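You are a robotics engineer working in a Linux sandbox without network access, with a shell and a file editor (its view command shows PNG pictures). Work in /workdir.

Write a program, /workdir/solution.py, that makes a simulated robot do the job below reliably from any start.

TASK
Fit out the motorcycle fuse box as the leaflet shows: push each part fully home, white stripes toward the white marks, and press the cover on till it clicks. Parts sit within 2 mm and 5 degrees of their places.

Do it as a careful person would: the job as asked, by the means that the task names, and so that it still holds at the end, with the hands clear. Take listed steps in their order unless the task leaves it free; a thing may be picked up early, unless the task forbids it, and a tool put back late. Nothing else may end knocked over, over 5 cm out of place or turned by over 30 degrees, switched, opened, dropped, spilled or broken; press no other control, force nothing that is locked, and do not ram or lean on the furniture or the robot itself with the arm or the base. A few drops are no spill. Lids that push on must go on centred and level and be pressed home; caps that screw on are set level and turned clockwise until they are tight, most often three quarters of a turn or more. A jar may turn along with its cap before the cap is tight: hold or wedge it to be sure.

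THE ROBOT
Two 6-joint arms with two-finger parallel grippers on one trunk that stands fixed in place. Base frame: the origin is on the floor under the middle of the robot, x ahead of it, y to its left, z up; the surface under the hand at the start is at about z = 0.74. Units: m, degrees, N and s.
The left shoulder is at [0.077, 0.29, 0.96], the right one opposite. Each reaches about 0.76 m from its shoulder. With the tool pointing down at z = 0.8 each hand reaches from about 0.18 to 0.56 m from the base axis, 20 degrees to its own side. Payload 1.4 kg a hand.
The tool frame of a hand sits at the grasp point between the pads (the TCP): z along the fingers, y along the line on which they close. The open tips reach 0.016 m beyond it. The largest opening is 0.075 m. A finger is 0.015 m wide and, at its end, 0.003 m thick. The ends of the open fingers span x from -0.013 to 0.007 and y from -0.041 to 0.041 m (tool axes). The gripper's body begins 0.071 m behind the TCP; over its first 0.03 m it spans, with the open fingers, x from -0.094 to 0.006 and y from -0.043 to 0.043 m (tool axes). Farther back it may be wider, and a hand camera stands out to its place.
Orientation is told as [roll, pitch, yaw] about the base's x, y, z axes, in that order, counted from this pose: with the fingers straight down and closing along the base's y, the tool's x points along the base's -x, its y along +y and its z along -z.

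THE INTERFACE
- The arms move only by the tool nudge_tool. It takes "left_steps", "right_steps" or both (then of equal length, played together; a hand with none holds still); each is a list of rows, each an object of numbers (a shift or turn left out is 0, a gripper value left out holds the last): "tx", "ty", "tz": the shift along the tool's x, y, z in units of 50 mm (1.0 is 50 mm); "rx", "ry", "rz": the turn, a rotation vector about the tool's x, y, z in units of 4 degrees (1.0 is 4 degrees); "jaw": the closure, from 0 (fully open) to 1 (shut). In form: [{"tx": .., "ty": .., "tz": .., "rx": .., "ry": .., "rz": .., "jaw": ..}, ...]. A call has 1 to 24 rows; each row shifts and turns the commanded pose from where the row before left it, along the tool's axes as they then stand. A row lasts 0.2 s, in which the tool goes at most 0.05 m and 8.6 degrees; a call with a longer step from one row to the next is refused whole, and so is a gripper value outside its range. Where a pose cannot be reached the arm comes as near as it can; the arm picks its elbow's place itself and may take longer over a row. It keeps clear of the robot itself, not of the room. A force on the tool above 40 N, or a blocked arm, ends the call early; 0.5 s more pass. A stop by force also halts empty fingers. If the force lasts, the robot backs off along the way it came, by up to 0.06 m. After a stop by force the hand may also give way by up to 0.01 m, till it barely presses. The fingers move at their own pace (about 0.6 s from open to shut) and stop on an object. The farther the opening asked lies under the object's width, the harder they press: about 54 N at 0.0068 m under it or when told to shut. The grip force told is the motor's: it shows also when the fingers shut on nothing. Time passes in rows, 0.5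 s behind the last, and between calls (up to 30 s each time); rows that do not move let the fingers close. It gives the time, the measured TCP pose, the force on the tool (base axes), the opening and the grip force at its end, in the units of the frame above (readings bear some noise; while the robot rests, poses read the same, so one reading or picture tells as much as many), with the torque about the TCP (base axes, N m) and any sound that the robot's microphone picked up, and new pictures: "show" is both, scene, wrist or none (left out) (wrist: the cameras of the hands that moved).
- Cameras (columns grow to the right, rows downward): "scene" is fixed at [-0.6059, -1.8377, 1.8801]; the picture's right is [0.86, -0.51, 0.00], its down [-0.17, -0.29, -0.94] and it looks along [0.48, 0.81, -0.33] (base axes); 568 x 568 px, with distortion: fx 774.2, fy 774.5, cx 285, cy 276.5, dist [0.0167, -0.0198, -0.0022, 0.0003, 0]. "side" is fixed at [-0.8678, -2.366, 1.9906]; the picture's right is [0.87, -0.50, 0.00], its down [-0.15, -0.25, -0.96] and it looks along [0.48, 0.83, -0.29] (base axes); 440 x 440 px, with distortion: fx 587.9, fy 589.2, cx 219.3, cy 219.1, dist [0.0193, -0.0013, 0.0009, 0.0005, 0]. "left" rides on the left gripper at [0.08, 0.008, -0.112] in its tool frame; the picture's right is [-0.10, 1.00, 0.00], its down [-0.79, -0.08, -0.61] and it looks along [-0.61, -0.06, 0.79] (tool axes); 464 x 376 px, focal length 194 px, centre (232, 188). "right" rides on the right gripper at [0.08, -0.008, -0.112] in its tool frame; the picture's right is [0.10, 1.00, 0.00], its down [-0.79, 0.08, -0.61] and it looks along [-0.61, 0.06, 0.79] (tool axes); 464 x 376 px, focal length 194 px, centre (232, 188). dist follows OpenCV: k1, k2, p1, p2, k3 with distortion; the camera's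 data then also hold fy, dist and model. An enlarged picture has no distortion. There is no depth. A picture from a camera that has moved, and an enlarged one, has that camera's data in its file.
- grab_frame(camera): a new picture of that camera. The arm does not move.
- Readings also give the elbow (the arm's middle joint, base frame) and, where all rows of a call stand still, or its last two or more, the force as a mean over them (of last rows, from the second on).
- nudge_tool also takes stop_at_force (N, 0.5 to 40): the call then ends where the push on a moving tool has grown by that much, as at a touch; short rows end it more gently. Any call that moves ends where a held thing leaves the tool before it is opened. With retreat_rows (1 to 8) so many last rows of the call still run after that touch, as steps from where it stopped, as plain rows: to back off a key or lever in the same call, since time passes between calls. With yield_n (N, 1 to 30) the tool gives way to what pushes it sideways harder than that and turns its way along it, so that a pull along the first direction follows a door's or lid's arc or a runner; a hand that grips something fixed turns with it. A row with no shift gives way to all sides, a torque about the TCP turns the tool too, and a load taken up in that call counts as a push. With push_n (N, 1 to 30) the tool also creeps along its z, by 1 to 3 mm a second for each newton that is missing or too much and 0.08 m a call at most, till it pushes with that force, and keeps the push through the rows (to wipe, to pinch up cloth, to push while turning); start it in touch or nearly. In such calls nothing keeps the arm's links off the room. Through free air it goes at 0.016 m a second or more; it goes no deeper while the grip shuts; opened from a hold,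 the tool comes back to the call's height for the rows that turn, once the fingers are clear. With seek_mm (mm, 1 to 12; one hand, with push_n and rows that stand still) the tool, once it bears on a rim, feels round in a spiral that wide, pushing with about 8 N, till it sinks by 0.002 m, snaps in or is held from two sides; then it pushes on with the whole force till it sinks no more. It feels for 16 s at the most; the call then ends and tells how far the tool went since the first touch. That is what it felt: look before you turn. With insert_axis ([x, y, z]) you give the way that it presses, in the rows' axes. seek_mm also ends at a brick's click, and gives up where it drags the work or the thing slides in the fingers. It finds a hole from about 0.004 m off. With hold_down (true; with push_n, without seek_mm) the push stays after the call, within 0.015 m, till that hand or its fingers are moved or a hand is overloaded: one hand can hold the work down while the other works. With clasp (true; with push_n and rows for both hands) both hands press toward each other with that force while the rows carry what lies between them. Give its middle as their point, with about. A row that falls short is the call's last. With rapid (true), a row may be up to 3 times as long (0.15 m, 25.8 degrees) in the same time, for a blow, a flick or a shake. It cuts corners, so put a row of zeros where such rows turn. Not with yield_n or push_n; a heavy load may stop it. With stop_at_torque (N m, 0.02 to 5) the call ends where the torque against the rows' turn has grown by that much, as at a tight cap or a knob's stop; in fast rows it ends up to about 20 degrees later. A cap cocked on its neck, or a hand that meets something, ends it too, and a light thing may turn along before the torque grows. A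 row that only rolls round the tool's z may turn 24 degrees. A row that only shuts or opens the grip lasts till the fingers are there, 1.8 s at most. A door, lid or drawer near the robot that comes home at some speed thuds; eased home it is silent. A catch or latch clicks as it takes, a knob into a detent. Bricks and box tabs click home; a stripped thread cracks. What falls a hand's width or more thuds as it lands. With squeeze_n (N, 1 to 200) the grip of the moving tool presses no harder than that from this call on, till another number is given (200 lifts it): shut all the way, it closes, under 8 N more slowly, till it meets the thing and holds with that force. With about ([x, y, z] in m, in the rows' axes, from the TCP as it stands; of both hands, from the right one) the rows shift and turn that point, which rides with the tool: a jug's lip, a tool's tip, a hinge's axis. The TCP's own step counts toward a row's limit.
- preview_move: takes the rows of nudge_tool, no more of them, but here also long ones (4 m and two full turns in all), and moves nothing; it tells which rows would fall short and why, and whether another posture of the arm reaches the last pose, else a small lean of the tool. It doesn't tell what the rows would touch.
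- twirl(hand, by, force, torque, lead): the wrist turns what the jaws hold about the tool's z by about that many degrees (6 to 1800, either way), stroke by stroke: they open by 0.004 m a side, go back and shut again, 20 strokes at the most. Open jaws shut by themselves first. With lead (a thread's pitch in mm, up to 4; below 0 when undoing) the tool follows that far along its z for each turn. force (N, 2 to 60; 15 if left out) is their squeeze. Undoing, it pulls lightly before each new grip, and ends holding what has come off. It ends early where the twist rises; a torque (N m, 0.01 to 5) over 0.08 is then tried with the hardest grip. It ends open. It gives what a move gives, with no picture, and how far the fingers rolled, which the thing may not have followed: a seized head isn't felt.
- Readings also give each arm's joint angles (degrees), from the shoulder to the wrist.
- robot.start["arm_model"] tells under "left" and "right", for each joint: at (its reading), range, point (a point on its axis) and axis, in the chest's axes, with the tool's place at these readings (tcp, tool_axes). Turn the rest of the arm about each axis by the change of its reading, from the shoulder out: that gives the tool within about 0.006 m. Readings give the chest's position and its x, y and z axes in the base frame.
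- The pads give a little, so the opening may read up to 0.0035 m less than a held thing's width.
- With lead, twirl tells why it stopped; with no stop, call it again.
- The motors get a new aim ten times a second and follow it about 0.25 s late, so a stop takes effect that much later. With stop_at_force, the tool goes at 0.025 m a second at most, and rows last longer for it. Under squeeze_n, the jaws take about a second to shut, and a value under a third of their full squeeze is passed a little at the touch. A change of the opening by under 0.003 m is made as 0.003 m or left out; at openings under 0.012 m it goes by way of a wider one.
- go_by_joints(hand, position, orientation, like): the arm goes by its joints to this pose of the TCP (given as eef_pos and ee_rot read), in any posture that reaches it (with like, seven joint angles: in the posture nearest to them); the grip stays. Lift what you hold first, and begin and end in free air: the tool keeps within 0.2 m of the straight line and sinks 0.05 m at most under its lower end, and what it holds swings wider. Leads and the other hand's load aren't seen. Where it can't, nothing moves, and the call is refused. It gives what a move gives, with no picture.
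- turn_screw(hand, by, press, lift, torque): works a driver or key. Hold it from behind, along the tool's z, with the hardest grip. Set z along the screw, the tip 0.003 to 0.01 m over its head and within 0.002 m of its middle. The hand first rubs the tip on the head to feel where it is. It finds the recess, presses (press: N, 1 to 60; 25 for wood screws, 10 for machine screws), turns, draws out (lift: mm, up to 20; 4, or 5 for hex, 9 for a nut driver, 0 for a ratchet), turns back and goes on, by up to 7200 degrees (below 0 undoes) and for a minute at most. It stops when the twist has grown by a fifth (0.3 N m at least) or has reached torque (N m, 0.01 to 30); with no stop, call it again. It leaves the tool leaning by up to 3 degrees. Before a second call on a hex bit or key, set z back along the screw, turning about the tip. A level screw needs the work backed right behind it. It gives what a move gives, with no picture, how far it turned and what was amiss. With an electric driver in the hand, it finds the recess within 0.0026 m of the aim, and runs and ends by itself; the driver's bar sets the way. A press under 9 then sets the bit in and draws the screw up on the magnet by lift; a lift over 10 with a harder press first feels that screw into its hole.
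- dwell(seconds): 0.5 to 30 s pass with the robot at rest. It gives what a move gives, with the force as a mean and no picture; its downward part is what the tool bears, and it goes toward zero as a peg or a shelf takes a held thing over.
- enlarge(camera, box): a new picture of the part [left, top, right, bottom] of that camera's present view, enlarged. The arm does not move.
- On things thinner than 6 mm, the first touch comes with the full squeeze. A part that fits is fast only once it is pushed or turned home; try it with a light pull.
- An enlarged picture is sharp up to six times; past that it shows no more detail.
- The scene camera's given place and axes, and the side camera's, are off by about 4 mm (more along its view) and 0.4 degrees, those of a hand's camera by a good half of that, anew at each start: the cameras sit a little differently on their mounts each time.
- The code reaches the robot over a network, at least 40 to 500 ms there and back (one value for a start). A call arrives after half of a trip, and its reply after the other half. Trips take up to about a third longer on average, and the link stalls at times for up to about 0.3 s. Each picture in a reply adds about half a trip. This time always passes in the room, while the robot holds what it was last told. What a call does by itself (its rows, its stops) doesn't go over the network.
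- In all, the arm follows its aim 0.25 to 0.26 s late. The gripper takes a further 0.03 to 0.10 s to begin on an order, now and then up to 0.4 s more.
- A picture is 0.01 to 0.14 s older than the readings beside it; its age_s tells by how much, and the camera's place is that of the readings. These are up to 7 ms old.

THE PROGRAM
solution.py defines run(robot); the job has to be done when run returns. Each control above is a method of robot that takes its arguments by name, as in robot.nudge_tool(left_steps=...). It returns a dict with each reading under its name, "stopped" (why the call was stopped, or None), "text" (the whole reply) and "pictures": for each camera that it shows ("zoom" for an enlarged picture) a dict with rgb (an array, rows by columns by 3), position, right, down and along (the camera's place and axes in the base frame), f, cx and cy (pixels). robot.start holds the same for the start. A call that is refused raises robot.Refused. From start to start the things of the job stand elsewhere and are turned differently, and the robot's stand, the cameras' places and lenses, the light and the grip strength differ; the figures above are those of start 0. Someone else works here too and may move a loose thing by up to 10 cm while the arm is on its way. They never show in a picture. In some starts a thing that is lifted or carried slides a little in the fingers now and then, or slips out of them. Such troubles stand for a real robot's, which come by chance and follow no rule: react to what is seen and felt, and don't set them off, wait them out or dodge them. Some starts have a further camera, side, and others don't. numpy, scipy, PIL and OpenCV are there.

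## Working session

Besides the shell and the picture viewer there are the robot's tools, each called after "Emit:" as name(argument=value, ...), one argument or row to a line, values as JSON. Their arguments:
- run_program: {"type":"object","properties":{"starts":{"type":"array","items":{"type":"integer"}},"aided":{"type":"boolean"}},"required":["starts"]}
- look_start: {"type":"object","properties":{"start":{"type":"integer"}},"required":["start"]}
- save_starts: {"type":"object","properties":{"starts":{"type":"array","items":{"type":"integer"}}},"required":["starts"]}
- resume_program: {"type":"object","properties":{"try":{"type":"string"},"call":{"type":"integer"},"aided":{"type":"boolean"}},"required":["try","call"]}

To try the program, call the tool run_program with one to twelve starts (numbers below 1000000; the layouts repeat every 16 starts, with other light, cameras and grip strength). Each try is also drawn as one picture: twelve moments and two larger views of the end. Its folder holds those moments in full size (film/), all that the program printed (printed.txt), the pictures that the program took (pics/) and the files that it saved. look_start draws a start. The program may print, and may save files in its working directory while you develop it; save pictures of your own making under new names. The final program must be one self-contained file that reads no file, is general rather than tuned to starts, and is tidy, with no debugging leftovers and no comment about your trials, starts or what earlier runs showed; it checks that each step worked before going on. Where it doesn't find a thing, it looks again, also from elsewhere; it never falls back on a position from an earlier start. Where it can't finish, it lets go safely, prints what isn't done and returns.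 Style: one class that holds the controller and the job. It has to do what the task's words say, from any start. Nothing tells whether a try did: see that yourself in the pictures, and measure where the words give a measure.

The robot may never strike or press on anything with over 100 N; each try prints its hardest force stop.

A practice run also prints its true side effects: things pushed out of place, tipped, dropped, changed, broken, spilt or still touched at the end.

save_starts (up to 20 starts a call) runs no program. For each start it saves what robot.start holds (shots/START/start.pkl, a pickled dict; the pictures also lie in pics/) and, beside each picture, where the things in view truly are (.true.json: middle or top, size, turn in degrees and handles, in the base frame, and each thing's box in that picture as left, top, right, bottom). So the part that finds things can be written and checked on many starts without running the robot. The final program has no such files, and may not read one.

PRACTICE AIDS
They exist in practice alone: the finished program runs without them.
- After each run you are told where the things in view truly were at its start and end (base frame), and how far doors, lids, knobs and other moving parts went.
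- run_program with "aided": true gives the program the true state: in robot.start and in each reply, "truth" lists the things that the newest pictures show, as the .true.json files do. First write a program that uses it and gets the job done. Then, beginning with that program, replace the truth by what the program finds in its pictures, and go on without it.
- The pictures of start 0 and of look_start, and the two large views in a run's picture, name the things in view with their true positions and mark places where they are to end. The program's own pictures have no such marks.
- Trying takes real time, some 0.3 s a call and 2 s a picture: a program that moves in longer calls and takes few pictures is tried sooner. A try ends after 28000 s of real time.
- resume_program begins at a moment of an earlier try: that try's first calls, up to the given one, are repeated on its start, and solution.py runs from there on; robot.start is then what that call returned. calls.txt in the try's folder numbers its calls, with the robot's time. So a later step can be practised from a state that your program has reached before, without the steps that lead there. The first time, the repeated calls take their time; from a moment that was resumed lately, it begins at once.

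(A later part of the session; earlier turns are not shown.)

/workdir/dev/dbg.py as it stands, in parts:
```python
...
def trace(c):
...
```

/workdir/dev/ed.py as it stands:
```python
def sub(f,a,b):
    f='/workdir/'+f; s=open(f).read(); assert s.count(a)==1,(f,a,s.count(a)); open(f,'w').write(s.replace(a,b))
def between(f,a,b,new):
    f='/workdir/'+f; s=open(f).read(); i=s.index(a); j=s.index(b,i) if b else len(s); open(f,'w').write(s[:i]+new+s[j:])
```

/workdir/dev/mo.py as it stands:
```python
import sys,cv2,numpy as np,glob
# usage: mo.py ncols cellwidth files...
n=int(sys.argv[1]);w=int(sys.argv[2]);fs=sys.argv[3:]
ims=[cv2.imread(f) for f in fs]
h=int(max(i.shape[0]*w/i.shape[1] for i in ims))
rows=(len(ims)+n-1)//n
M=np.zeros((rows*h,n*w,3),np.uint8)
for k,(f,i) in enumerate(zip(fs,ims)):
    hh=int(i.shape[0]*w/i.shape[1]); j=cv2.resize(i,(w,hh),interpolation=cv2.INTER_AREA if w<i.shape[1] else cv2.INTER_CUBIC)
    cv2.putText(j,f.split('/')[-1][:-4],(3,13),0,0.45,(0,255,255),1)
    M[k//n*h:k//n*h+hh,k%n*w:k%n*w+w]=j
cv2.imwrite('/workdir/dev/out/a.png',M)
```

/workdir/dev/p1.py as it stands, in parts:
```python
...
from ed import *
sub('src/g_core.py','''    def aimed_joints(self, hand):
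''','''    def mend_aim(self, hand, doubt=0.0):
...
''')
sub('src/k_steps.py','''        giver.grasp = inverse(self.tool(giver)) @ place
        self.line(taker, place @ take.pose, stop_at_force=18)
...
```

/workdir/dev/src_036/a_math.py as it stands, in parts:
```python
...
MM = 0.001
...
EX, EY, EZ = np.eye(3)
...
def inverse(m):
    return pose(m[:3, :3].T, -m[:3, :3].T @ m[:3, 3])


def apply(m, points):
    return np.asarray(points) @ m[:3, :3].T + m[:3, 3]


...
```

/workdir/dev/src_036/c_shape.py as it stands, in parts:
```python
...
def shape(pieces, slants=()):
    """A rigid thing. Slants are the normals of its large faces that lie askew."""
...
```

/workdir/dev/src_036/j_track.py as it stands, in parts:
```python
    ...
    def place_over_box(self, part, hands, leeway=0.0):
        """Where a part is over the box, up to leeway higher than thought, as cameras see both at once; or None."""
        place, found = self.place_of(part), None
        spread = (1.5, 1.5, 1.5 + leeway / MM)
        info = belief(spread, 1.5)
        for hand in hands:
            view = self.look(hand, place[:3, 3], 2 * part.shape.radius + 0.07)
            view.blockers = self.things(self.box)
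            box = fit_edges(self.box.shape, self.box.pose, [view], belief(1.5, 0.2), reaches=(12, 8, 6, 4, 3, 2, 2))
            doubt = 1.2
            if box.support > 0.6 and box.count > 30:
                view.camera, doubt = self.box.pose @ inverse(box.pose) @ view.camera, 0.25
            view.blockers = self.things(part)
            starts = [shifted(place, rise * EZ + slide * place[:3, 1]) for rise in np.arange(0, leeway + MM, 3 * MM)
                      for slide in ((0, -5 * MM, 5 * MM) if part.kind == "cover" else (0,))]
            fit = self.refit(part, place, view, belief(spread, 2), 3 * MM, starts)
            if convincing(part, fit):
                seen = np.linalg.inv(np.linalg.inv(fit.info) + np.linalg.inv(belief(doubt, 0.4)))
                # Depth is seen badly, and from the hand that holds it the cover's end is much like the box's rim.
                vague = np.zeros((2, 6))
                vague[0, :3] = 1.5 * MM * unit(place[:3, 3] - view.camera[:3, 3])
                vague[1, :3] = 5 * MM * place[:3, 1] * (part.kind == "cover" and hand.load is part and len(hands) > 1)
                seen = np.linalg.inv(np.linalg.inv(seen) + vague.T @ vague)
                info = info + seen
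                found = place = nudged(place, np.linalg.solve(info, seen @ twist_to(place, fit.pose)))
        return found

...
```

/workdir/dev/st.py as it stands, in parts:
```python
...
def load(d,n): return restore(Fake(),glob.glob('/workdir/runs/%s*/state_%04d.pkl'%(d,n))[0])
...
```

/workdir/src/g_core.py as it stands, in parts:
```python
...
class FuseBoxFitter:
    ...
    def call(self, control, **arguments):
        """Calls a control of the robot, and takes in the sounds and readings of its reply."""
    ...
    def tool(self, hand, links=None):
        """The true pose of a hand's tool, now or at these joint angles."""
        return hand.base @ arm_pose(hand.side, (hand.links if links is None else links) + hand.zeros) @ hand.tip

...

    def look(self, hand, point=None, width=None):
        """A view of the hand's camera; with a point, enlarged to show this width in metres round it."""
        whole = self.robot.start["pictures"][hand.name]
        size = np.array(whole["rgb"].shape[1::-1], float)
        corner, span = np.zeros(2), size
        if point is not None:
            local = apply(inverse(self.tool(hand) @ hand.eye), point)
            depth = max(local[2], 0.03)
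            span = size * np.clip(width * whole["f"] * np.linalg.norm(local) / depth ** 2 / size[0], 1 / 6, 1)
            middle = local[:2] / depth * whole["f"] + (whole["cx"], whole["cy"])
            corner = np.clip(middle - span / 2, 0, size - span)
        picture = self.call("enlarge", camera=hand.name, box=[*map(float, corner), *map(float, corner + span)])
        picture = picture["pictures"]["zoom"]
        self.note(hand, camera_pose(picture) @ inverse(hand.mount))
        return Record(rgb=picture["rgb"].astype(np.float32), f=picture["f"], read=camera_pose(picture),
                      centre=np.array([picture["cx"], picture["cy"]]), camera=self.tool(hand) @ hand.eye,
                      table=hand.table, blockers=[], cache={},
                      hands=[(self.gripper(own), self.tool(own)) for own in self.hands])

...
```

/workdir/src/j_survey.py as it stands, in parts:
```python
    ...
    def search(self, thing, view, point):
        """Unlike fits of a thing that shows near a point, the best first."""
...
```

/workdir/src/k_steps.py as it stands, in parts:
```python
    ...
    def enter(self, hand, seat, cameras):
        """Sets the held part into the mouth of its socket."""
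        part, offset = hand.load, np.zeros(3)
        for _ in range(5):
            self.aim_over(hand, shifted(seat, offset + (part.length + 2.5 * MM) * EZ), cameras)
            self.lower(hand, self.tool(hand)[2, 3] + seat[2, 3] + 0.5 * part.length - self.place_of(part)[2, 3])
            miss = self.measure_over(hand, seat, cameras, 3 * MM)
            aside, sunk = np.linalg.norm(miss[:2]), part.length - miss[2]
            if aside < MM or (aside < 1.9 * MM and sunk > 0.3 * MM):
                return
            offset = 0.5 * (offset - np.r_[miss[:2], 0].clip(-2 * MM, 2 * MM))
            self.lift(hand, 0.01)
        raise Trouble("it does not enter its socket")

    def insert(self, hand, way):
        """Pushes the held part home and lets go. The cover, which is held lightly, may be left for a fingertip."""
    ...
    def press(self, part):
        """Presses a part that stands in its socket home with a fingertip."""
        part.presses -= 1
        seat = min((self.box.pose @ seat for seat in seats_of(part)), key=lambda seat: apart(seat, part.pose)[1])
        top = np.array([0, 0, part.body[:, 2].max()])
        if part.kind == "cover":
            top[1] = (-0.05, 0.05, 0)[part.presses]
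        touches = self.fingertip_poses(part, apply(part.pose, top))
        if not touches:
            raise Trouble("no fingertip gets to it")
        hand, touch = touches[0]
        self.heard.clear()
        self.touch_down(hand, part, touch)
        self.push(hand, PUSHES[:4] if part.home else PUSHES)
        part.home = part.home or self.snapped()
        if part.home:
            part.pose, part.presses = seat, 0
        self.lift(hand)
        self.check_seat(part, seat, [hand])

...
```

```bash
cd /workdir; sed -n '/## call.* cover/,$p' runs/036_start125/trace.txt | grep -v settle | cut -c1-170 | head -130
```

```text
## call 1178 cover t=2022 cpu=250
> pick_up @1180 cover left c[-1 0 0] z[0 0.2 -1] a217 p[  0 -25  17] 1.1 [312 -172 744]
  d295 track s0.77 n185 [1.2 -5.7 2.4 -0.6 0.1 0]
  d296 track s0.83 n163 [-0.9 -0.6 0.3 -0.1 -0.2 -0.1]
  d297 shut at [0.4 0.7 -0.7 0.1 -0.6 -0.1] [0 -1 1] 35.0
  d298 check_g s0.80 n120 [-0.4 1.9 1.5 0.3 -1.9 0.1]
> insert @1195 left c[-1 0 0] z[0 0.3 -1] a248 p[ -1 -21  16] 1.6 [-28 66 -45 64 -14 59]
  d299 place_o s0.67 n133 [-1.1 2.1 0.1 0.9 1.4 0.2]
  d300 place_o s0.68 n172 [1.3 3.5 0.7 -0.9 1 1.3]
  over [3.3 4.2 30.5 0.3 1.5 0.8]
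  d301 place_o s0.76 n121 [-2.3 -0.4 -1.8 -0.6 0.5 -0.6]
  d302 place_o s0.91 n171 [0.1 -0.4 -0.4 -0.1 0.1 0]
  over [-2.2 0 9.8 -0.6 0.6 -0.4]
  d303 place_o s0.78 n128 [-1.9 0.6 -1.3 0.3 0.2 -0.2]
  d304 place_o s0.92 n174 [0.5 0.6 -0.2 -0.1 -0.3 0]
  over [-1.7 0.1 9.2 -0.3 0.4 -0.7]
  d305 place_o s0.81 n145 [-1.2 0.2 -0.8 -0.6 0 0.1]
  d306 place_o s0.89 n172 [0 0.9 0.6 0.3 0.4 -0.2]
  over [-1.5 1.3 9.6 -0.5 0 0.1]
  d307 place_o s0.80 n144 [-1.5 -0.1 -1.4 0.1 -0.1 -0.1]
  d308 place_o s0.90 n173 [0.2 0.2 0.8 -0.5 0.1 -0.1]
  over [-0.9 0 9.2 -0.2 0 -0.1]
  d309 place_o s0.87 n121 [-1 -0.3 1.4 0.6 -0.1 0]
  d310 place_o s0.83 n167 [0.5 -0.8 0.6 1.6 1.4 3.2]
  over [-1.4 -0.4 7 0.6 0 0.6]
  bear 14 [-2 1 14] [-0.3 -0.9 6.5 -0.1 1]
  bear 18 [-1 0 19] [-0.7 -0.5 5.1 -0.6 1.4]
  bear 22 [-1 0 22] [-2 0.1 3 -0.9 1.5]
  bear 3.8999999999999986 [0 0 3] [-0.2 -0.8 6.9 -0.4 1.3]
  d311 place_o s0.87 n127 [-1.6 0.2 -1.2 -0.6 -2.5 -0.6]
  d312 place_o s0.90 n170 [0.2 1.2 1.2 0 -1.2 0.3]
  over [-1.7 0.3 6.9 0.3 -2.6 0.3]
!! TROUBLE @1237 cover it does not go down fit/carry_on/insert
  d313 check_g s0.84 n113 [-1.6 0.4 -0.5 0 -2.1 -0.1]
> put_aside @1241 left
> lay_down @1241 left [330 0 750]
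  d314 find cover [337 5] s0.92 e55 s0.14 e-31 n117 up [0 0 1] z-0 True 1s
> pick_up @1260 cover left c[1 0 0] z[0 0.1 -1] a272 p[  0 -26  16] 1.4 [330 3 748]
  d315 track s0.98 n163 [0 -0.5 -1.8 -0.4 0.4 -0.1]
  d316 track s0.99 n161 [0.1 0.3 -0.1 0 0 0]
  d317 shut at [-0.6 -1 -1 0.3 0.1 0.1] [-1 0 1] 34.6
  d318 check_g s0.98 n91 [0 0 0.8 0.2 -0.1 -0.1]
> insert @1275 left c[1 0 0] z[0 0.1 -1] a341 p[  0 -27  13] 1.2 [-21 58 -25 55 -7 -114]
  d319 place_o s0.99 n92 [1.1 0 0.3 0.4 0.4 0.2]
  d320 place_o s0.94 n137 [0.6 1.5 -0.4 0 0.2 0.1]
  over [2.7 1.9 30.7 0.4 0.2 0]
  d321 place_o s0.96 n96 [0.1 0 0.1 -0.2 0 -0.1]
  d322 place_o s0.85 n156 [-6 -6.8 7 -0.8 -1.2 -1]
  over [-0.6 0.9 11.9 -0.5 0.8 0]
  d323 place_o s0.97 n94 [1.7 0.1 0 0.3 0.8 0.4]
  d324 place_o s0.83 n157 [-6.6 -9.7 7.7 -0.3 0.4 -0.3]
  over [0.3 -2.5 10.7 0 3.1 0.2]
  d325 place_o s0.99 n91 [1.4 0 1.5 0.5 -0.1 0]
  d326 place_o s0.79 n159 [-9.1 -8.2 10.3 -0.8 -0.8 -0.5]
  over [-0.2 1.8 13 -0.1 2 0]
  d327 place_o s0.99 n93 [1.5 0.1 -0.6 0.8 -1.5 0.2]
  d328 place_o s0.83 n159 [-7.9 -6.2 8.5 -1.2 -0.3 -0.8]
  over [0.7 2.1 11.2 -0.5 -2 -0.3]
  d329 place_o s0.99 n90 [1.6 0.1 0 0.9 -0.3 0.3]
  d330 place_o s0.77 n158 [-8 -6.7 7.7 -0.8 3.9 -0.4]
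  over [1 2.6 11 0.1 0.5 0.1]
  d331 place_o s1.00 n96 [2.6 0.1 0.2 0.8 0 0.2]
  d332 place_o s0.81 n123 [-1.3 -3.5 2 -1.5 -1.7 -1.2]
  over [2.9 -0.7 10 -0.8 -0.1 -0.2]
  d333 place_o s0.97 n94 [-0.9 0 -0.6 0.7 -0.9 0.4]
  d334 place_o s0.88 n129 [1.3 -2.7 -1.6 0.7 -0.6 0.4]
  over [-1.3 -3 9.6 1.4 -1.2 0.3]
  d335 place_o s0.96 n98 [-0.3 0.1 -0.2 -0.2 0 -0.3]
  d336 place_o s0.90 n148 [-1.8 -3.8 2.5 -0.4 -1.1 -0.6]
  over [-1.4 -0.7 11.1 -0.3 0.1 -0.1]
  d337 place_o s0.93 n113 [0.7 0.5 0.6 0.2 -0.3 0.3]
  d338 place_o s0.87 n156 [-5.2 -6.4 5.9 -1.1 -1.5 -1.2]
  over [-0.2 0.9 11.1 -0.7 -0.5 -0.1]
  d339 place_o s0.96 n93 [3.3 0.2 2.4 1.6 0.1 0.8]
  d340 place_o s0.89 n157 [-5.7 -3.2 5.4 -1.1 -1.2 -1.3]
  over [0.5 0.7 10.2 -1.3 -0.9 -0.3]
  bear 14 [-3 4 15] [-0.5 0.3 9.2 -1.2 2.6]
  bear 18 [-1 2 20] [-0.5 0.8 8 -1.3 2.6]
  bear 22 [-1 1 22] [-0.7 2.1 6.1 -1.6 2.6]
  bear 3.84 [-2 1 1] [2.1 1.2 10.4 -2.2 2.9]
  d341 place_o s0.99 n97 [1.5 0.1 -1.9 1.7 0.9 0.3]
  d342 place_o s0.86 n158 [-9.4 -4.1 9.7 -0.8 -0.8 -0.9]
  over [1.5 6 9.6 -1.2 1.3 -0.3]
!! TROUBLE @1339 cover it does not go down fit/carry_on/insert
  d343 check_g s0.55 n88 [0.9 -0.1 3.4 1.8 1.6 0.8]
> put_aside @1343 left
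> lay_down @1343 left [330 0 753]
  d344 find cover [327 1] s0.71 e28 s0.06 e-38 n111 up [0 0 1] z-0 True 1s
> pick_up @1364 cover left c[1 0 0] z[0 0 -1] a265 p[ 0 65 16] 1.8 [327 1 748]
  d345 track s0.82 n146 [2.8 -0.5 -1.1 0.2 -0.1 0.1]
  d346 track s0.77 n123 [-0.4 0.3 -0.6 0 -0.1 0]
  d347 shut at [0.1 -1.1 0.2 -0.3 0 0] [0 0 1] 34.6
  d348 check_g s0.75 n69 [-1.5 0.5 0.3 -0.2 1.2 0.2]
> insert @1375 left c[1 0 0] z[0 0 -1] a328 p[ 0 62 13] 1.4 [-29 66 -43 67 -1 59]
  d349 place_o s0.64 n58 [-1.4 1.1 -0.2 -0.7 -0.2 0.4]
  d350 place_o s0.90 n120 [0.7 2.8 0.5 -0.3 0.3 -0.3]
  over [-0.4 2.5 32.8 -1.2 -0.3 0.3]
  d351 place_o s0.84 n57 [-2.3 0.3 -0.1 -1.1 -0.3 0.1]
  d352 place_o s0.94 n120 [-1 -0.8 -0.4 0.6 -0.7 -0.4]
  over [-1.2 -1 10.6 -0.1 -0.9 0]
  d353 place_o s0.82 n58 [-1.1 0.8 -0.2 -0.9 0.3 0.2]
  d354 place_o s0.98 n120 [-0.8 0.5 -1 0.5 0.3 -0.7]
  over [-1.6 0.9 10 -0.2 0.4 -0.1]
  d355 place_o s0.74 n57 [-1.6 1 -0.1 -0.7 -0.1 0.7]
  d356 place_o s0.96 n120 [-1.1 0.8 -1 0.6 0.5 -0.9]
  over [-2.9 1 9.9 -0.3 1 -0.5]
  d357 place_o s0.75 n60 [-1.1 1.2 -0.1 -0.6 0.1 0.3]
  d358 place_o s0.97 n119 [-0.8 0.3 -0.2 0.7 0.4 -0.3]
  over [-1.3 0.3 10.5 -0.6 0.5 -0.5]
  d359 place_o s0.66 n59 [-1 0.4 0.3 0.1 -0.1 0.2]
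  d360 place_o s0.65 n121 [-0.3 0.5 -0.4 -0.1 0.4 -0.6]
  over [3.3 -2.1 16.7 -0.8 -0.2 -0.5]
  d361 place_o s0.83 n56 [-1.9 0 0.8 -0.3 -0.5 0.5]
  d362 place_o s0.92 n120 [-0.9 -0.3 -1 0.7 -0.9 -0.6]
  over [-2.3 0.9 6.8 0.3 0 -0.4]
  d363 place_o s0.80 n70 [-0.8 1.9 -0.6 -1.3 -0.4 0.2]
  d364 place_o s0.98 n120 [-0.6 1.6 -0.6 -0.5 0.5 -0.7]
  over [-0.2 1.8 6.3 -1.2 0.3 -0.1]
  d365 place_o s0.76 n69 [-1.9 1.3 0.2 0 -0.1 0.5]
  d366 place_o s0.98 n121 [-1.2 0.1 0.5 -0.1 0.5 -0.5]
  over [-1.5 1.1 11.1 0.2 0.4 0.1]
  d367 place_o s0.86 n68 [-1.9 1 -0.1 -1.1 -0.3 0.3]
  d368 place_o s0.94 n121 [-0.8 0.3 -1.6 0.8 -0.6 -0.5]
  over [-1.6 0.1 8 0.2 0 0.1]
  d369 place_o s0.85 n58 [-2.6 0.9 -0.3 -0.5 0.3 0.1]
  d370 place_o s0.97 n121 [-0.4 0.8 -0.3 0.3 0.3 -0.6]
  over [-1.2 0.2 9.4 -0.7 -0.1 0]
  d371 place_o s0.83 n61 [-1.2 0.4 -0.3 0.1 0 0.1]
  d372 place_o s0.78 n136 [-5.4 -4.3 6.3 -0.7 -0.6 -0.4]
  over [-0.3 0.3 11.3 -0.8 -0.1 -0.5]
```

```bash
cd /workdir; R=runs/036_start125; python3 dev/mo.py 3 600 $R/d307* $R/d308* $R/d312* $R/d321* $R/d322* $R/d342*; sed -n 1,79p src/d_model.py | grep -n -i -A10 '"cover"' | head -40
```

```text
34:           ("cover", "cover", "clear", STRIP_X, 0)]
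35-
36-
37-def blades(kind, width, length):
38-    sections = ((0, width, 0.8), (1.5 - length, width, 0.8), (-length, width - 1.6, 0.3))
39-    return [piece([(x + a * (wide if along else thick), y + b * (thick if along else wide), z)
40-                   for z, wide, thick in sections for a in (-0.5, 0.5) for b in (-0.5, 0.5)], "metal")
41-            for x, y, along in BLADES[kind]]
42-
43-
44-def stripe(face, top):
--
61:    if kind == "cover":
62-        return shape([block((-17.5, 17.5), (-79.5, 79.5), (-8, 16), paint)])
63-    length, width = {"fuse holder": (160, 130), "relay holder": (140, 170)}[kind]
64-    return shape([block(around(0, length), around(0, width), (0, 16), paint)])
65-
66-
67-def leaflet_shape():
68-    """The board, with the middle of its lower edge at the origin, and its stand."""
69-    return shape([piece([(x + behind, y, z) for x, z in ((0, 2), (134, 265)) for y in (-210, 210) for behind in (0, 3)], "paper"),
70-                  piece([(x, y, z) for x, z in ((8, 0), (134, 250), (193, 0)) for y in (-170, 170)])], [(-0.89, 0, 0.45)])
71-
--
76:             "cover": (28.3, 152.3)}
77-    pieces = [block((-79.7, 83.7), (-99.8, 99.8), (2.8, 22.1), "black", 2.9),
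78-              block((-86.3, 92.6), (-124.7, 124.7), (0, 2.8), "metal"),
79-              block(around(STRIP_X, 36), (-80, 80), (22, 26)),
```

View /workdir/dev/out/a.png

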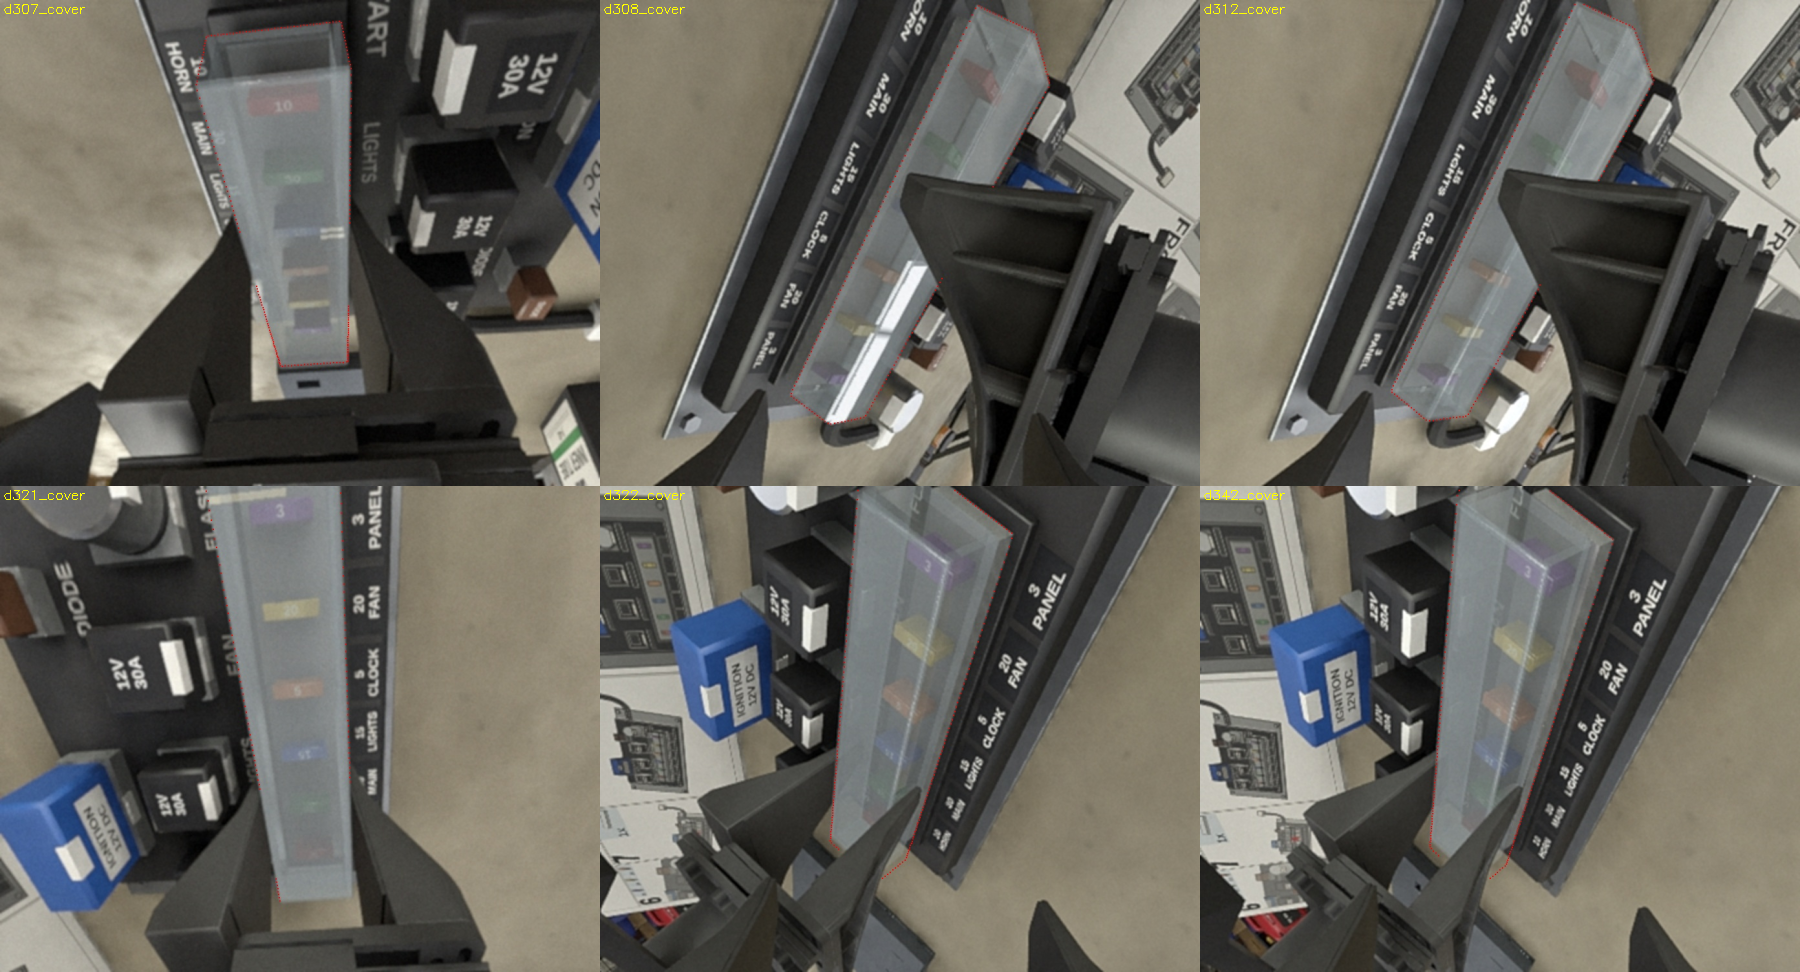

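```bash
cd /workdir; cat > dev/t58.py <<'E'
import glob,re
for f in sorted(glob.glob('/workdir/runs/03[3-6]*/trace.txt')):
    s=open(f).read(); i=[m.start() for m in re.finditer(r'## call \d+ cover',s)]
    if not i: continue
    L=s[i[0]:].split('\n'); last=None; n=0
    for k,l in enumerate(L):
        if l.startswith('> insert'): n=0; ins=re.search(r'(left|right).*p(\[.*?\])',l).groups()
        if l.startswith('  over'): last=l[7:]; n+=1
        if l.startswith('  bear 14') and last and ins:
            out=[x for x in L[k:] if x[:1] in '>!' and x][0]
            print(f.split('/')[-2][9:],ins[0][0],ins[1],n,last,out[:60]); ins=None
E
python3 dev/t58.py
```

```text
100 r [ -1 -50  18] 7 [0.1 -2.6 5.2 -2.2 -1.3 -0.3] > seat cover not home []
100 r [  0 -51  19] 6 [-0.1 -0.5 4.2 -0.4 0.9 -0.2] > seat cover not home []
101 r [ 1 -1 13] 7 [0.1 -2.5 4.7 2.2 -0.1 -0.3] > seat cover not home []
102 r [ 0  3 14] 6 [0.6 0.4 3.2 -1.8 -0.9 0.2] > seat cover HOME ['heard: snap']
103 r [ 0  0 15] 5 [-0.1 0.3 4.8 2.5 0.9 0.3] > seat cover HOME ['heard: snap']
105 r [ 1 -2 14] 4 [0.2 -0.7 3 0.4 0.4 0.4] > seat cover HOME ['heard: snap']
106 r [ 0 -3 15] 3 [0.5 0.2 3.3 -0.2 -1.1 0.2] > seat cover not home []
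107 r [ -2 -24  15] 19 [0.7 -1.8 4 -0.5 -0.9 -0.3] > seat cover HOME ['heard: snap']
109 l [ 1 24 14] 6 [-1.4 -0.2 7.3 -0.1 0.1 -0.2] !! TROUBLE @1232 cover it does not go down fit/carry_on/inse
109 l [ 0 26 14] 10 [0.1 0 3.4 0.4 -1 0] > seat cover HOME ['heard: snap']
111 l [  0 -74  14] 3 [0.6 0 3.6 -0.7 -0.2 -0.2] > seat cover not home []
97 l [ 1  3 13] 15 [1 0.2 2.9 -1 0.6 -0.1] > seat cover HOME ['heard: snap']
98 r [ 0  5 18] 4 [-0.4 2.8 5.1 -2.2 1 0.4] > seat cover not home []
98 r [ 1 69 13] 13 [0.4 0.6 5.6 0.5 -0.4 0.6] > seat cover not home []
99 r [-1 -4 18] 5 [0.4 -0.4 3.4 0.2 -1.7 0.2] > seat cover HOME ['heard: snap']
112 r [ 1 -1 15] 3 [-0.4 0.3 5 0.4 0.3 0.1] > seat cover not home []
112 r [ 0 -1 15] 3 [0.5 -0.6 2.5 -0.2 0 -0.3] > seat cover HOME ['heard: snap']
114 r [ 0 -5 20] 7 [0.7 0.1 3.8 0.1 -1.5 0] > seat cover not home []
116 r [  0 -72  14] 13 [-0.9 -0.3 5.9 -2.5 0.5 0.5] !! TROUBLE @1524 cover it does not go down fit/carry_on/inse
116 r [  0 -70  15] 19 [0.3 -0.6 6.7 -3.7 -0.6 0.1] !! TROUBLE @1693 cover it does not go down fit/carry_on/inse
116 r [  0 -71  14] 25 [-0.2 -0.8 10.4 -0.2 1.9 -0.7] !! TROUBLE @1840 cover it does not go down fit/carry_on/inse
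116 r [  0 -69  13] 31 [0.5 1.1 5 -2.4 0.1 -0.3] !! TROUBLE @2043 cover it does not go down fit/carry_on/inse
116 r [  0 -71  15] 25 [0 -0.5 4 0 -0.4 0] > seat cover not home []
118 r [ 0  3 14] 8 [0.4 0 5.2 -0.2 -1.1 0.1] > seat cover not home []
116 r [  0 -71  14] 4 [0 0.4 2.9 0.9 -0.2 -0.2] > seat cover not home []
113 l [ 2 -2 14] 9 [0.3 -0.4 6.1 -0.5 0.1 0.1] > seat cover HOME ['heard: snap']
115 r [ 1 -3 20] 5 [-0.2 0.1 5.4 0.9 -3.9 0.9] !! TROUBLE @1663 cover it does not go down fit/carry_on/inse
115 r [-1 43 14] 9 [0.3 -0.1 2.1 0 0 0.1] > seat cover HOME ['heard: snap']
117 r [ 0 -2 14] 7 [0.1 0.4 5.8 0.5 0 0.7] > seat cover not home []
119 r [ 0  2 14] 6 [0.3 -0.4 5.6 0 -0.8 0] > seat cover HOME ['heard: snap']
120 r [ 0 -2 14] 13 [0.1 0 3.7 0.1 -0.3 0.1] > seat cover HOME ['heard: snap']
121 r [ 0 -3 14] 3 [0.4 0.5 3.6 0 -0.7 -0.2] > seat cover HOME ['heard: snap']
122 r [ 0  2 13] 7 [0.3 0 2.9 0.3 -0.8 -0.2] > seat cover HOME ['heard: snap']
123 r [ 0 22 15] 9 [0.6 0.2 5.8 0 0 0.1] > seat cover not home []
124 r [-1 -1 13] 12 [0.3 1.5 2 -0.5 -0.4 0] > seat cover HOME ['heard: snap']
125 l [ -1 -21  16] 6 [-1.4 -0.4 7 0.6 0 0.6] !! TROUBLE @1237 cover it does not go down fit/carry_on/inse
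125 l [  0 -27  13] 11 [0.5 0.7 10.2 -1.3 -0.9 -0.3] !! TROUBLE @1339 cover it does not go down fit/carry_on/inse
125 l [ 0 62 13] 13 [0.7 -0.3 4.7 -0.2 -0.2 -0.1] > seat cover not home []
126 l [ 0 -3 13] 3 [-0.4 0.1 2.3 -0.1 -0.4 0] > seat cover HOME ['heard: snap']
127 l [ 0 73 15] 3 [0.8 -0.1 6.2 -0.1 0.1 0.3] > seat cover not home []
```

```bash
cd /workdir; cat > dev/p3.py <<'E'
import sys; sys.path.insert(0,'dev')
from ed import *
sub('src/k_steps.py','''            if aside < MM or (aside < 1.9 * MM and sunk > 0.3 * MM):
''','''            if aside < 1.9 * MM and (sunk > 1.6 * MM if part.kind == "cover" else sunk > 0.3 * MM or aside < MM):
''')
between('src/g_core.py','''    def look(self, hand''','''        picture = self.call("enlarge"''','''    def look(self, hand, points=None, width=None):
        """A view of the hand's camera; with one point or several, enlarged to show this width in metres round each."""
        whole = self.robot.start["pictures"][hand.name]
        size = np.array(whole["rgb"].shape[1::-1], float)
        corner, span = np.zeros(2), size
        if points is not None:
            local = apply(inverse(self.tool(hand) @ hand.eye), np.atleast_2d(points))
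            depths = np.maximum(local[:, 2:], 0.03)
            pixels = local[:, :2] / depths * whole["f"] + (whole["cx"], whole["cy"])
            halves = width / 2 * whole["f"] * np.linalg.norm(local, axis=1)[:, None] / depths ** 2 * size / size[0]
            low, high = (pixels - halves).min(axis=0), (pixels + halves).max(axis=0)
            span = size * np.clip(((high - low) / size).max(), 1 / 6, 1)
            corner = np.clip((low + high - span) / 2, 0, size - span)
''')
sub('src/j_track.py','''            view = self.look(hand, place[:3, 3], 2 * part.shape.radius + 0.07)
''','''            if part.kind == "cover":
                view = self.look(hand, apply(place, (-0.06 * EY, 0.06 * EY)), 0.09)
            else:
                view = self.look(hand, place[:3, 3], 2 * part.shape.radius + 0.07)
''')
E
python3 dev/p3.py; sed -n '/## call.* diode/,/## call.* start relay/p' runs/036_start119/trace.txt | grep -v settle | cut -c1-170 | head -50;  sed -n 44,60p src/d_model.py; sed -n 20,35p src/d_model.py
```

```text
## call 275 diode t=479 cpu=71
> pick_up @280 diode left c[0 -1 0] z[-1 0 0.2] a46 p[15  0 -1] 3.2 [488 76 747]
  d052 track s0.90 n170 [-0.1 -0.7 0.2 0.1 -0.6 -0.1]
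  d053 track s0.91 n172 [-0.8 -0.9 -0.3 0 0 -0.1]
  d054 shut at [0.2 -0.7 -0.5 -0.2 -0.2 0.3] [-1 1 1] 19.0
  d055 check_g s0.76 n140 [0.4 -1.9 -0.1 -2 -0.7 -1.2]
> hand_over @291 left c[0 -1 0] z[-1 0 0.2] a41 p[15 -1 -2] -> c[0 1 0] z[0.6 0 -0.8] a49 p[-6  0 26] 2.6
  d056 check_g s0.69 n142 [-0.5 0.7 0.1 1.5 -0.4 0.1]
  d057 track s0.94 n144 [-0.1 -0.4 1.3 -1.2 0.6 1.5]
  d058 track s0.94 n147 [-0.3 0.5 -0.1 -0.6 0.1 -0.3]
  d059 shut at [-0.2 -0.1 0.1 -0.3 0 0.1] [1 1 -2] 27.6
!! TROUBLE @307 diode the fingers missed the part fit/carry_on/hand_over/close_on
  d060 check_g s0.73 n141 [0.6 0 -1.3 1.6 -0.9 -1.5]
> hand_over @311 left c[0 -1 0] z[-1 0 0.2] a50 p[14 -1 -2] -> c[0 1 0] z[0.6 0 -0.8] a49 p[-6  0 26] 2.6
  d061 check_g s0.71 n141 [-0.5 -0.9 -0.7 -0.4 0.3 0.1]
  d062 track s0.91 n144 [-1.5 -0.5 -1.1 -1.4 1.2 1.4]
  d063 track s0.93 n147 [0.4 -0.2 0 -0.8 0 0]
  d064 shut at [0.2 0.8 -0.3 0.1 0.1 -0.1] [-1 0 1] 28.1
!! TROUBLE @327 diode the fingers missed the part fit/carry_on/hand_over/close_on
  d065 check_g s0.70 n140 [0.5 -1.2 0.2 -3.5 0.1 -0.5]
> hand_over @331 left c[0 -1 0] z[-1 0 0.1] a23 p[18 -2 -1] -> c[0 1 0] z[0.6 0 -0.8] a83 p[-8  0 23] 2.5
  d066 check_g s0.68 n141 [-0.1 -0.6 0.3 -0.4 0.2 -0.3]
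  d067 track s0.88 n145 [2 0.6 -0.2 -1.1 0.2 1.5]
  d068 track s0.89 n147 [-1.2 1.6 -0.1 -0.2 0.2 -0.1]
  d069 shut at [0.5 1 0.4 0.2 0 0.4] [-2 -1 1] 28.3
!! TROUBLE @346 diode the fingers missed the part fit/carry_on/hand_over/close_on
  d070 check_g s0.73 n139 [-0.2 -1.8 0.3 2.2 -0.7 -1.5]
> hand_over @350 left c[0 -1 0] z[-1 0 0.1] a23 p[17 -2 -1] -> c[0 1 0] z[0.6 0 -0.8] a83 p[-8  0 23] 2.5
  d071 check_g s0.74 n141 [-0.5 -1.3 0.8 -2 -0.2 0.2]
  d072 track s0.84 n144 [0.5 2.7 -0.8 -1 0.1 0.4]
  d073 track s0.83 n147 [-0.4 0.7 0.2 -0.4 0 -0.2]
  d074 shut at [0.9 1.2 0.8 -0.2 0.2 -0.3] [-3 -1 2] 19.0
  d075 check_g s0.90 n106 [0.2 4.3 0.9 5.9 0.9 1]
> insert @371 right c[0 1 0] z[0.5 0 -0.9] a37 p[-9  1 26] 2.0 [20 66 -45 44 -10 19]
  d076 place_o s0.90 n90 [-1.5 0.9 -1.6 -0.2 -1.3 -0.3]
  d077 place_o s0.97 n68 [0.3 -0.4 -0.2 0.1 -2.4 -0.1]
  over [4.1 1.9 32.2 -0.6 -3.7 -0.7]
  d078 place_o s0.93 n83 [-0.6 -0.6 -0.5 -0.2 -0.3 0.1]
  d079 place_o s0.92 n64 [-0.3 -0.1 0.1 0.3 -0.6 0.1]
  over [-1.3 -0.3 10.3 0.5 -0.6 -0.2]
  d080 place_o s0.85 n84 [-1.3 -0.7 -1.8 -0.2 -0.2 0.1]
  d081 place_o s0.97 n61 [-0.3 -0.2 0 0 0 -0.2]
  over [-0.9 0 8.2 0.4 -0.9 -0.2]
  d082 check_g s0.96 n104 [2.8 -0.2 -0.2 -0.1 -0.3 -0.2]
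> put_aside @391 right
> lay_down @391 right [300 -120 750]
  d083 find diode [298 -116] s0.75 e36 s0.65 e19 s0.57 e11 n125 up [0 0 -1] z6 True 1s
> pick_up @405 diode left c[-1 0 0] z[0 0.2 1] a86 p[ 0  2 -9] 2.5 [301 -122 763]
  d084 track s0.73 n162 [-0.1 0.8 4.4 0.4 -0.4 0.7]
  d085 track s0.73 n164 [0 -0.9 0.1 -0.4 -0.4 0]
def stripe(face, top):
    return block((face - 0.4, face + 4), (-8, 8), (top - 8, top + 0.4), "white")


def part_shape(kind, paint):
    if kind == "module":
        return shape([block((-12, 12), (-27, 27), (0, 42), paint, 2), stripe(-12, 42), *blades(kind, 6.3, 10)])
    if kind == "diode":
        return shape([block((-6.5, 6.5), (-10, 10), (0, 17), paint, 1), *blades(kind, 6.3, 8)])
    if kind == "relay":
        return shape([block((-14, 14), (-14, 14), (0, 26), paint, 1.5), stripe(-14, 26), *blades(kind, 6.3, 10)])
    if kind == "flasher":
        return shape([drum([(15, 5), (15, 32.5), (13.5, 34)], paint), stripe(-14.8, 34),
                      drum([(15.1, 0), (15.1, 5)], "black"), *blades(kind, 6.3, 10.2)])
    if kind == "fuse":
        return shape([block((-9.15, 9.15), (-2.3, 2.3), (0, 10.9), paint, 0.4),
                      block((-9.55, 9.55), (-2.7, 2.7), (10.4, 12.4), paint, 0.4), *blades(kind, 5.2, 6.8)])
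    "clear": [(-1.3, 0, 1.4), (0.3, 0.33, 0.37)], "paper": [(-1, 0, 1.2), (0.4, 0.4, 0.4)]}.items()}

# Blades as (x, y, whether the blade's width runs along x).
BLADES = {"module": [(2, y, True) for y in (17, 9, 1, -16)],
          "diode": [(0, y, True) for y in (5, -5)],
          "relay": [(8, 0, False), (-7, 0, True), (0, 8.5, True), (0, -8.5, True)],
          "flasher": [(6, 0, False), (-5, 0, True)],
          "fuse": [(x, 0, True) for x in (4.6, -4.6)]}

# The leaflet's order: name, kind, paint, and the middle of the socket.
LEAFLET = [("ignition module", "module", "blue", 62, 40), ("diode", "diode", "brown", 62, -50),
           ("start relay", "relay", "black", 10, 75), ("lights relay", "relay", "black", 10, 25),
           ("fan relay", "relay", "black", 10, -25), ("flasher", "flasher", "can", 10, -75),
           *((colour + " fuse", "fuse", colour, STRIP_X, 65 - 26 * i) for i, colour in enumerate(FUSE_COLOURS)),
           ("cover", "cover", "clear", STRIP_X, 0)]
```

```bash
cd /workdir; R=runs/036_start119; python3 dev/mo.py 4 460 $R/d053* $R/d055* $R/d058* $R/d059* $R/d069* $R/d074* $R/d075* $R/d083*; python3 - <<'E'
import pickle
f=open('/workdir/runs/036_start119/replies.pkl','rb')
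while True:
    try: r=pickle.load(f)
    except EOFError: break
    if 302<=r[0]<=307 or 322<=r[0]<=327 or 341<=r[0]<=346:
        if r[1]=='nudge_tool': print(r[0],{k:(v if 'steps' not in k else v[0].get('jaw')) for k,v in r[2].items()},r[3]['left_grip_width'],r[3]['right_grip_width'],r[3]['right_finger_force'])
E
```

```text
302 {'right_steps': None} 0.019 0.03 0.0
303 {'right_steps': None} 0.019 0.03 0.0
304 {'right_steps': None} 0.019 0.03 0.0
305 {'right_steps': 1.0, 'squeeze_n': 200} 0.019 0.0245 57.0
306 {'right_steps': 0.6266666666666667} 0.019 0.0276 0.0
323 {'right_steps': None, 'stop_at_force': 18} 0.019 0.0305 0.1
324 {'right_steps': None} 0.019 0.0305 0.1
325 {'right_steps': 1.0, 'squeeze_n': 200} 0.019 0.024 57.2
326 {'right_steps': 0.6266666666666667} 0.019 0.0281 0.1
341 {'right_steps': None} 0.019 0.0312 0.1
343 {'right_steps': None, 'stop_at_force': 18} 0.019 0.0312 0.1
344 {'right_steps': 1.0, 'squeeze_n': 200} 0.019 0.0264 57.0
345 {'right_steps': 0.6266666666666667} 0.019 0.0283 0.8
```

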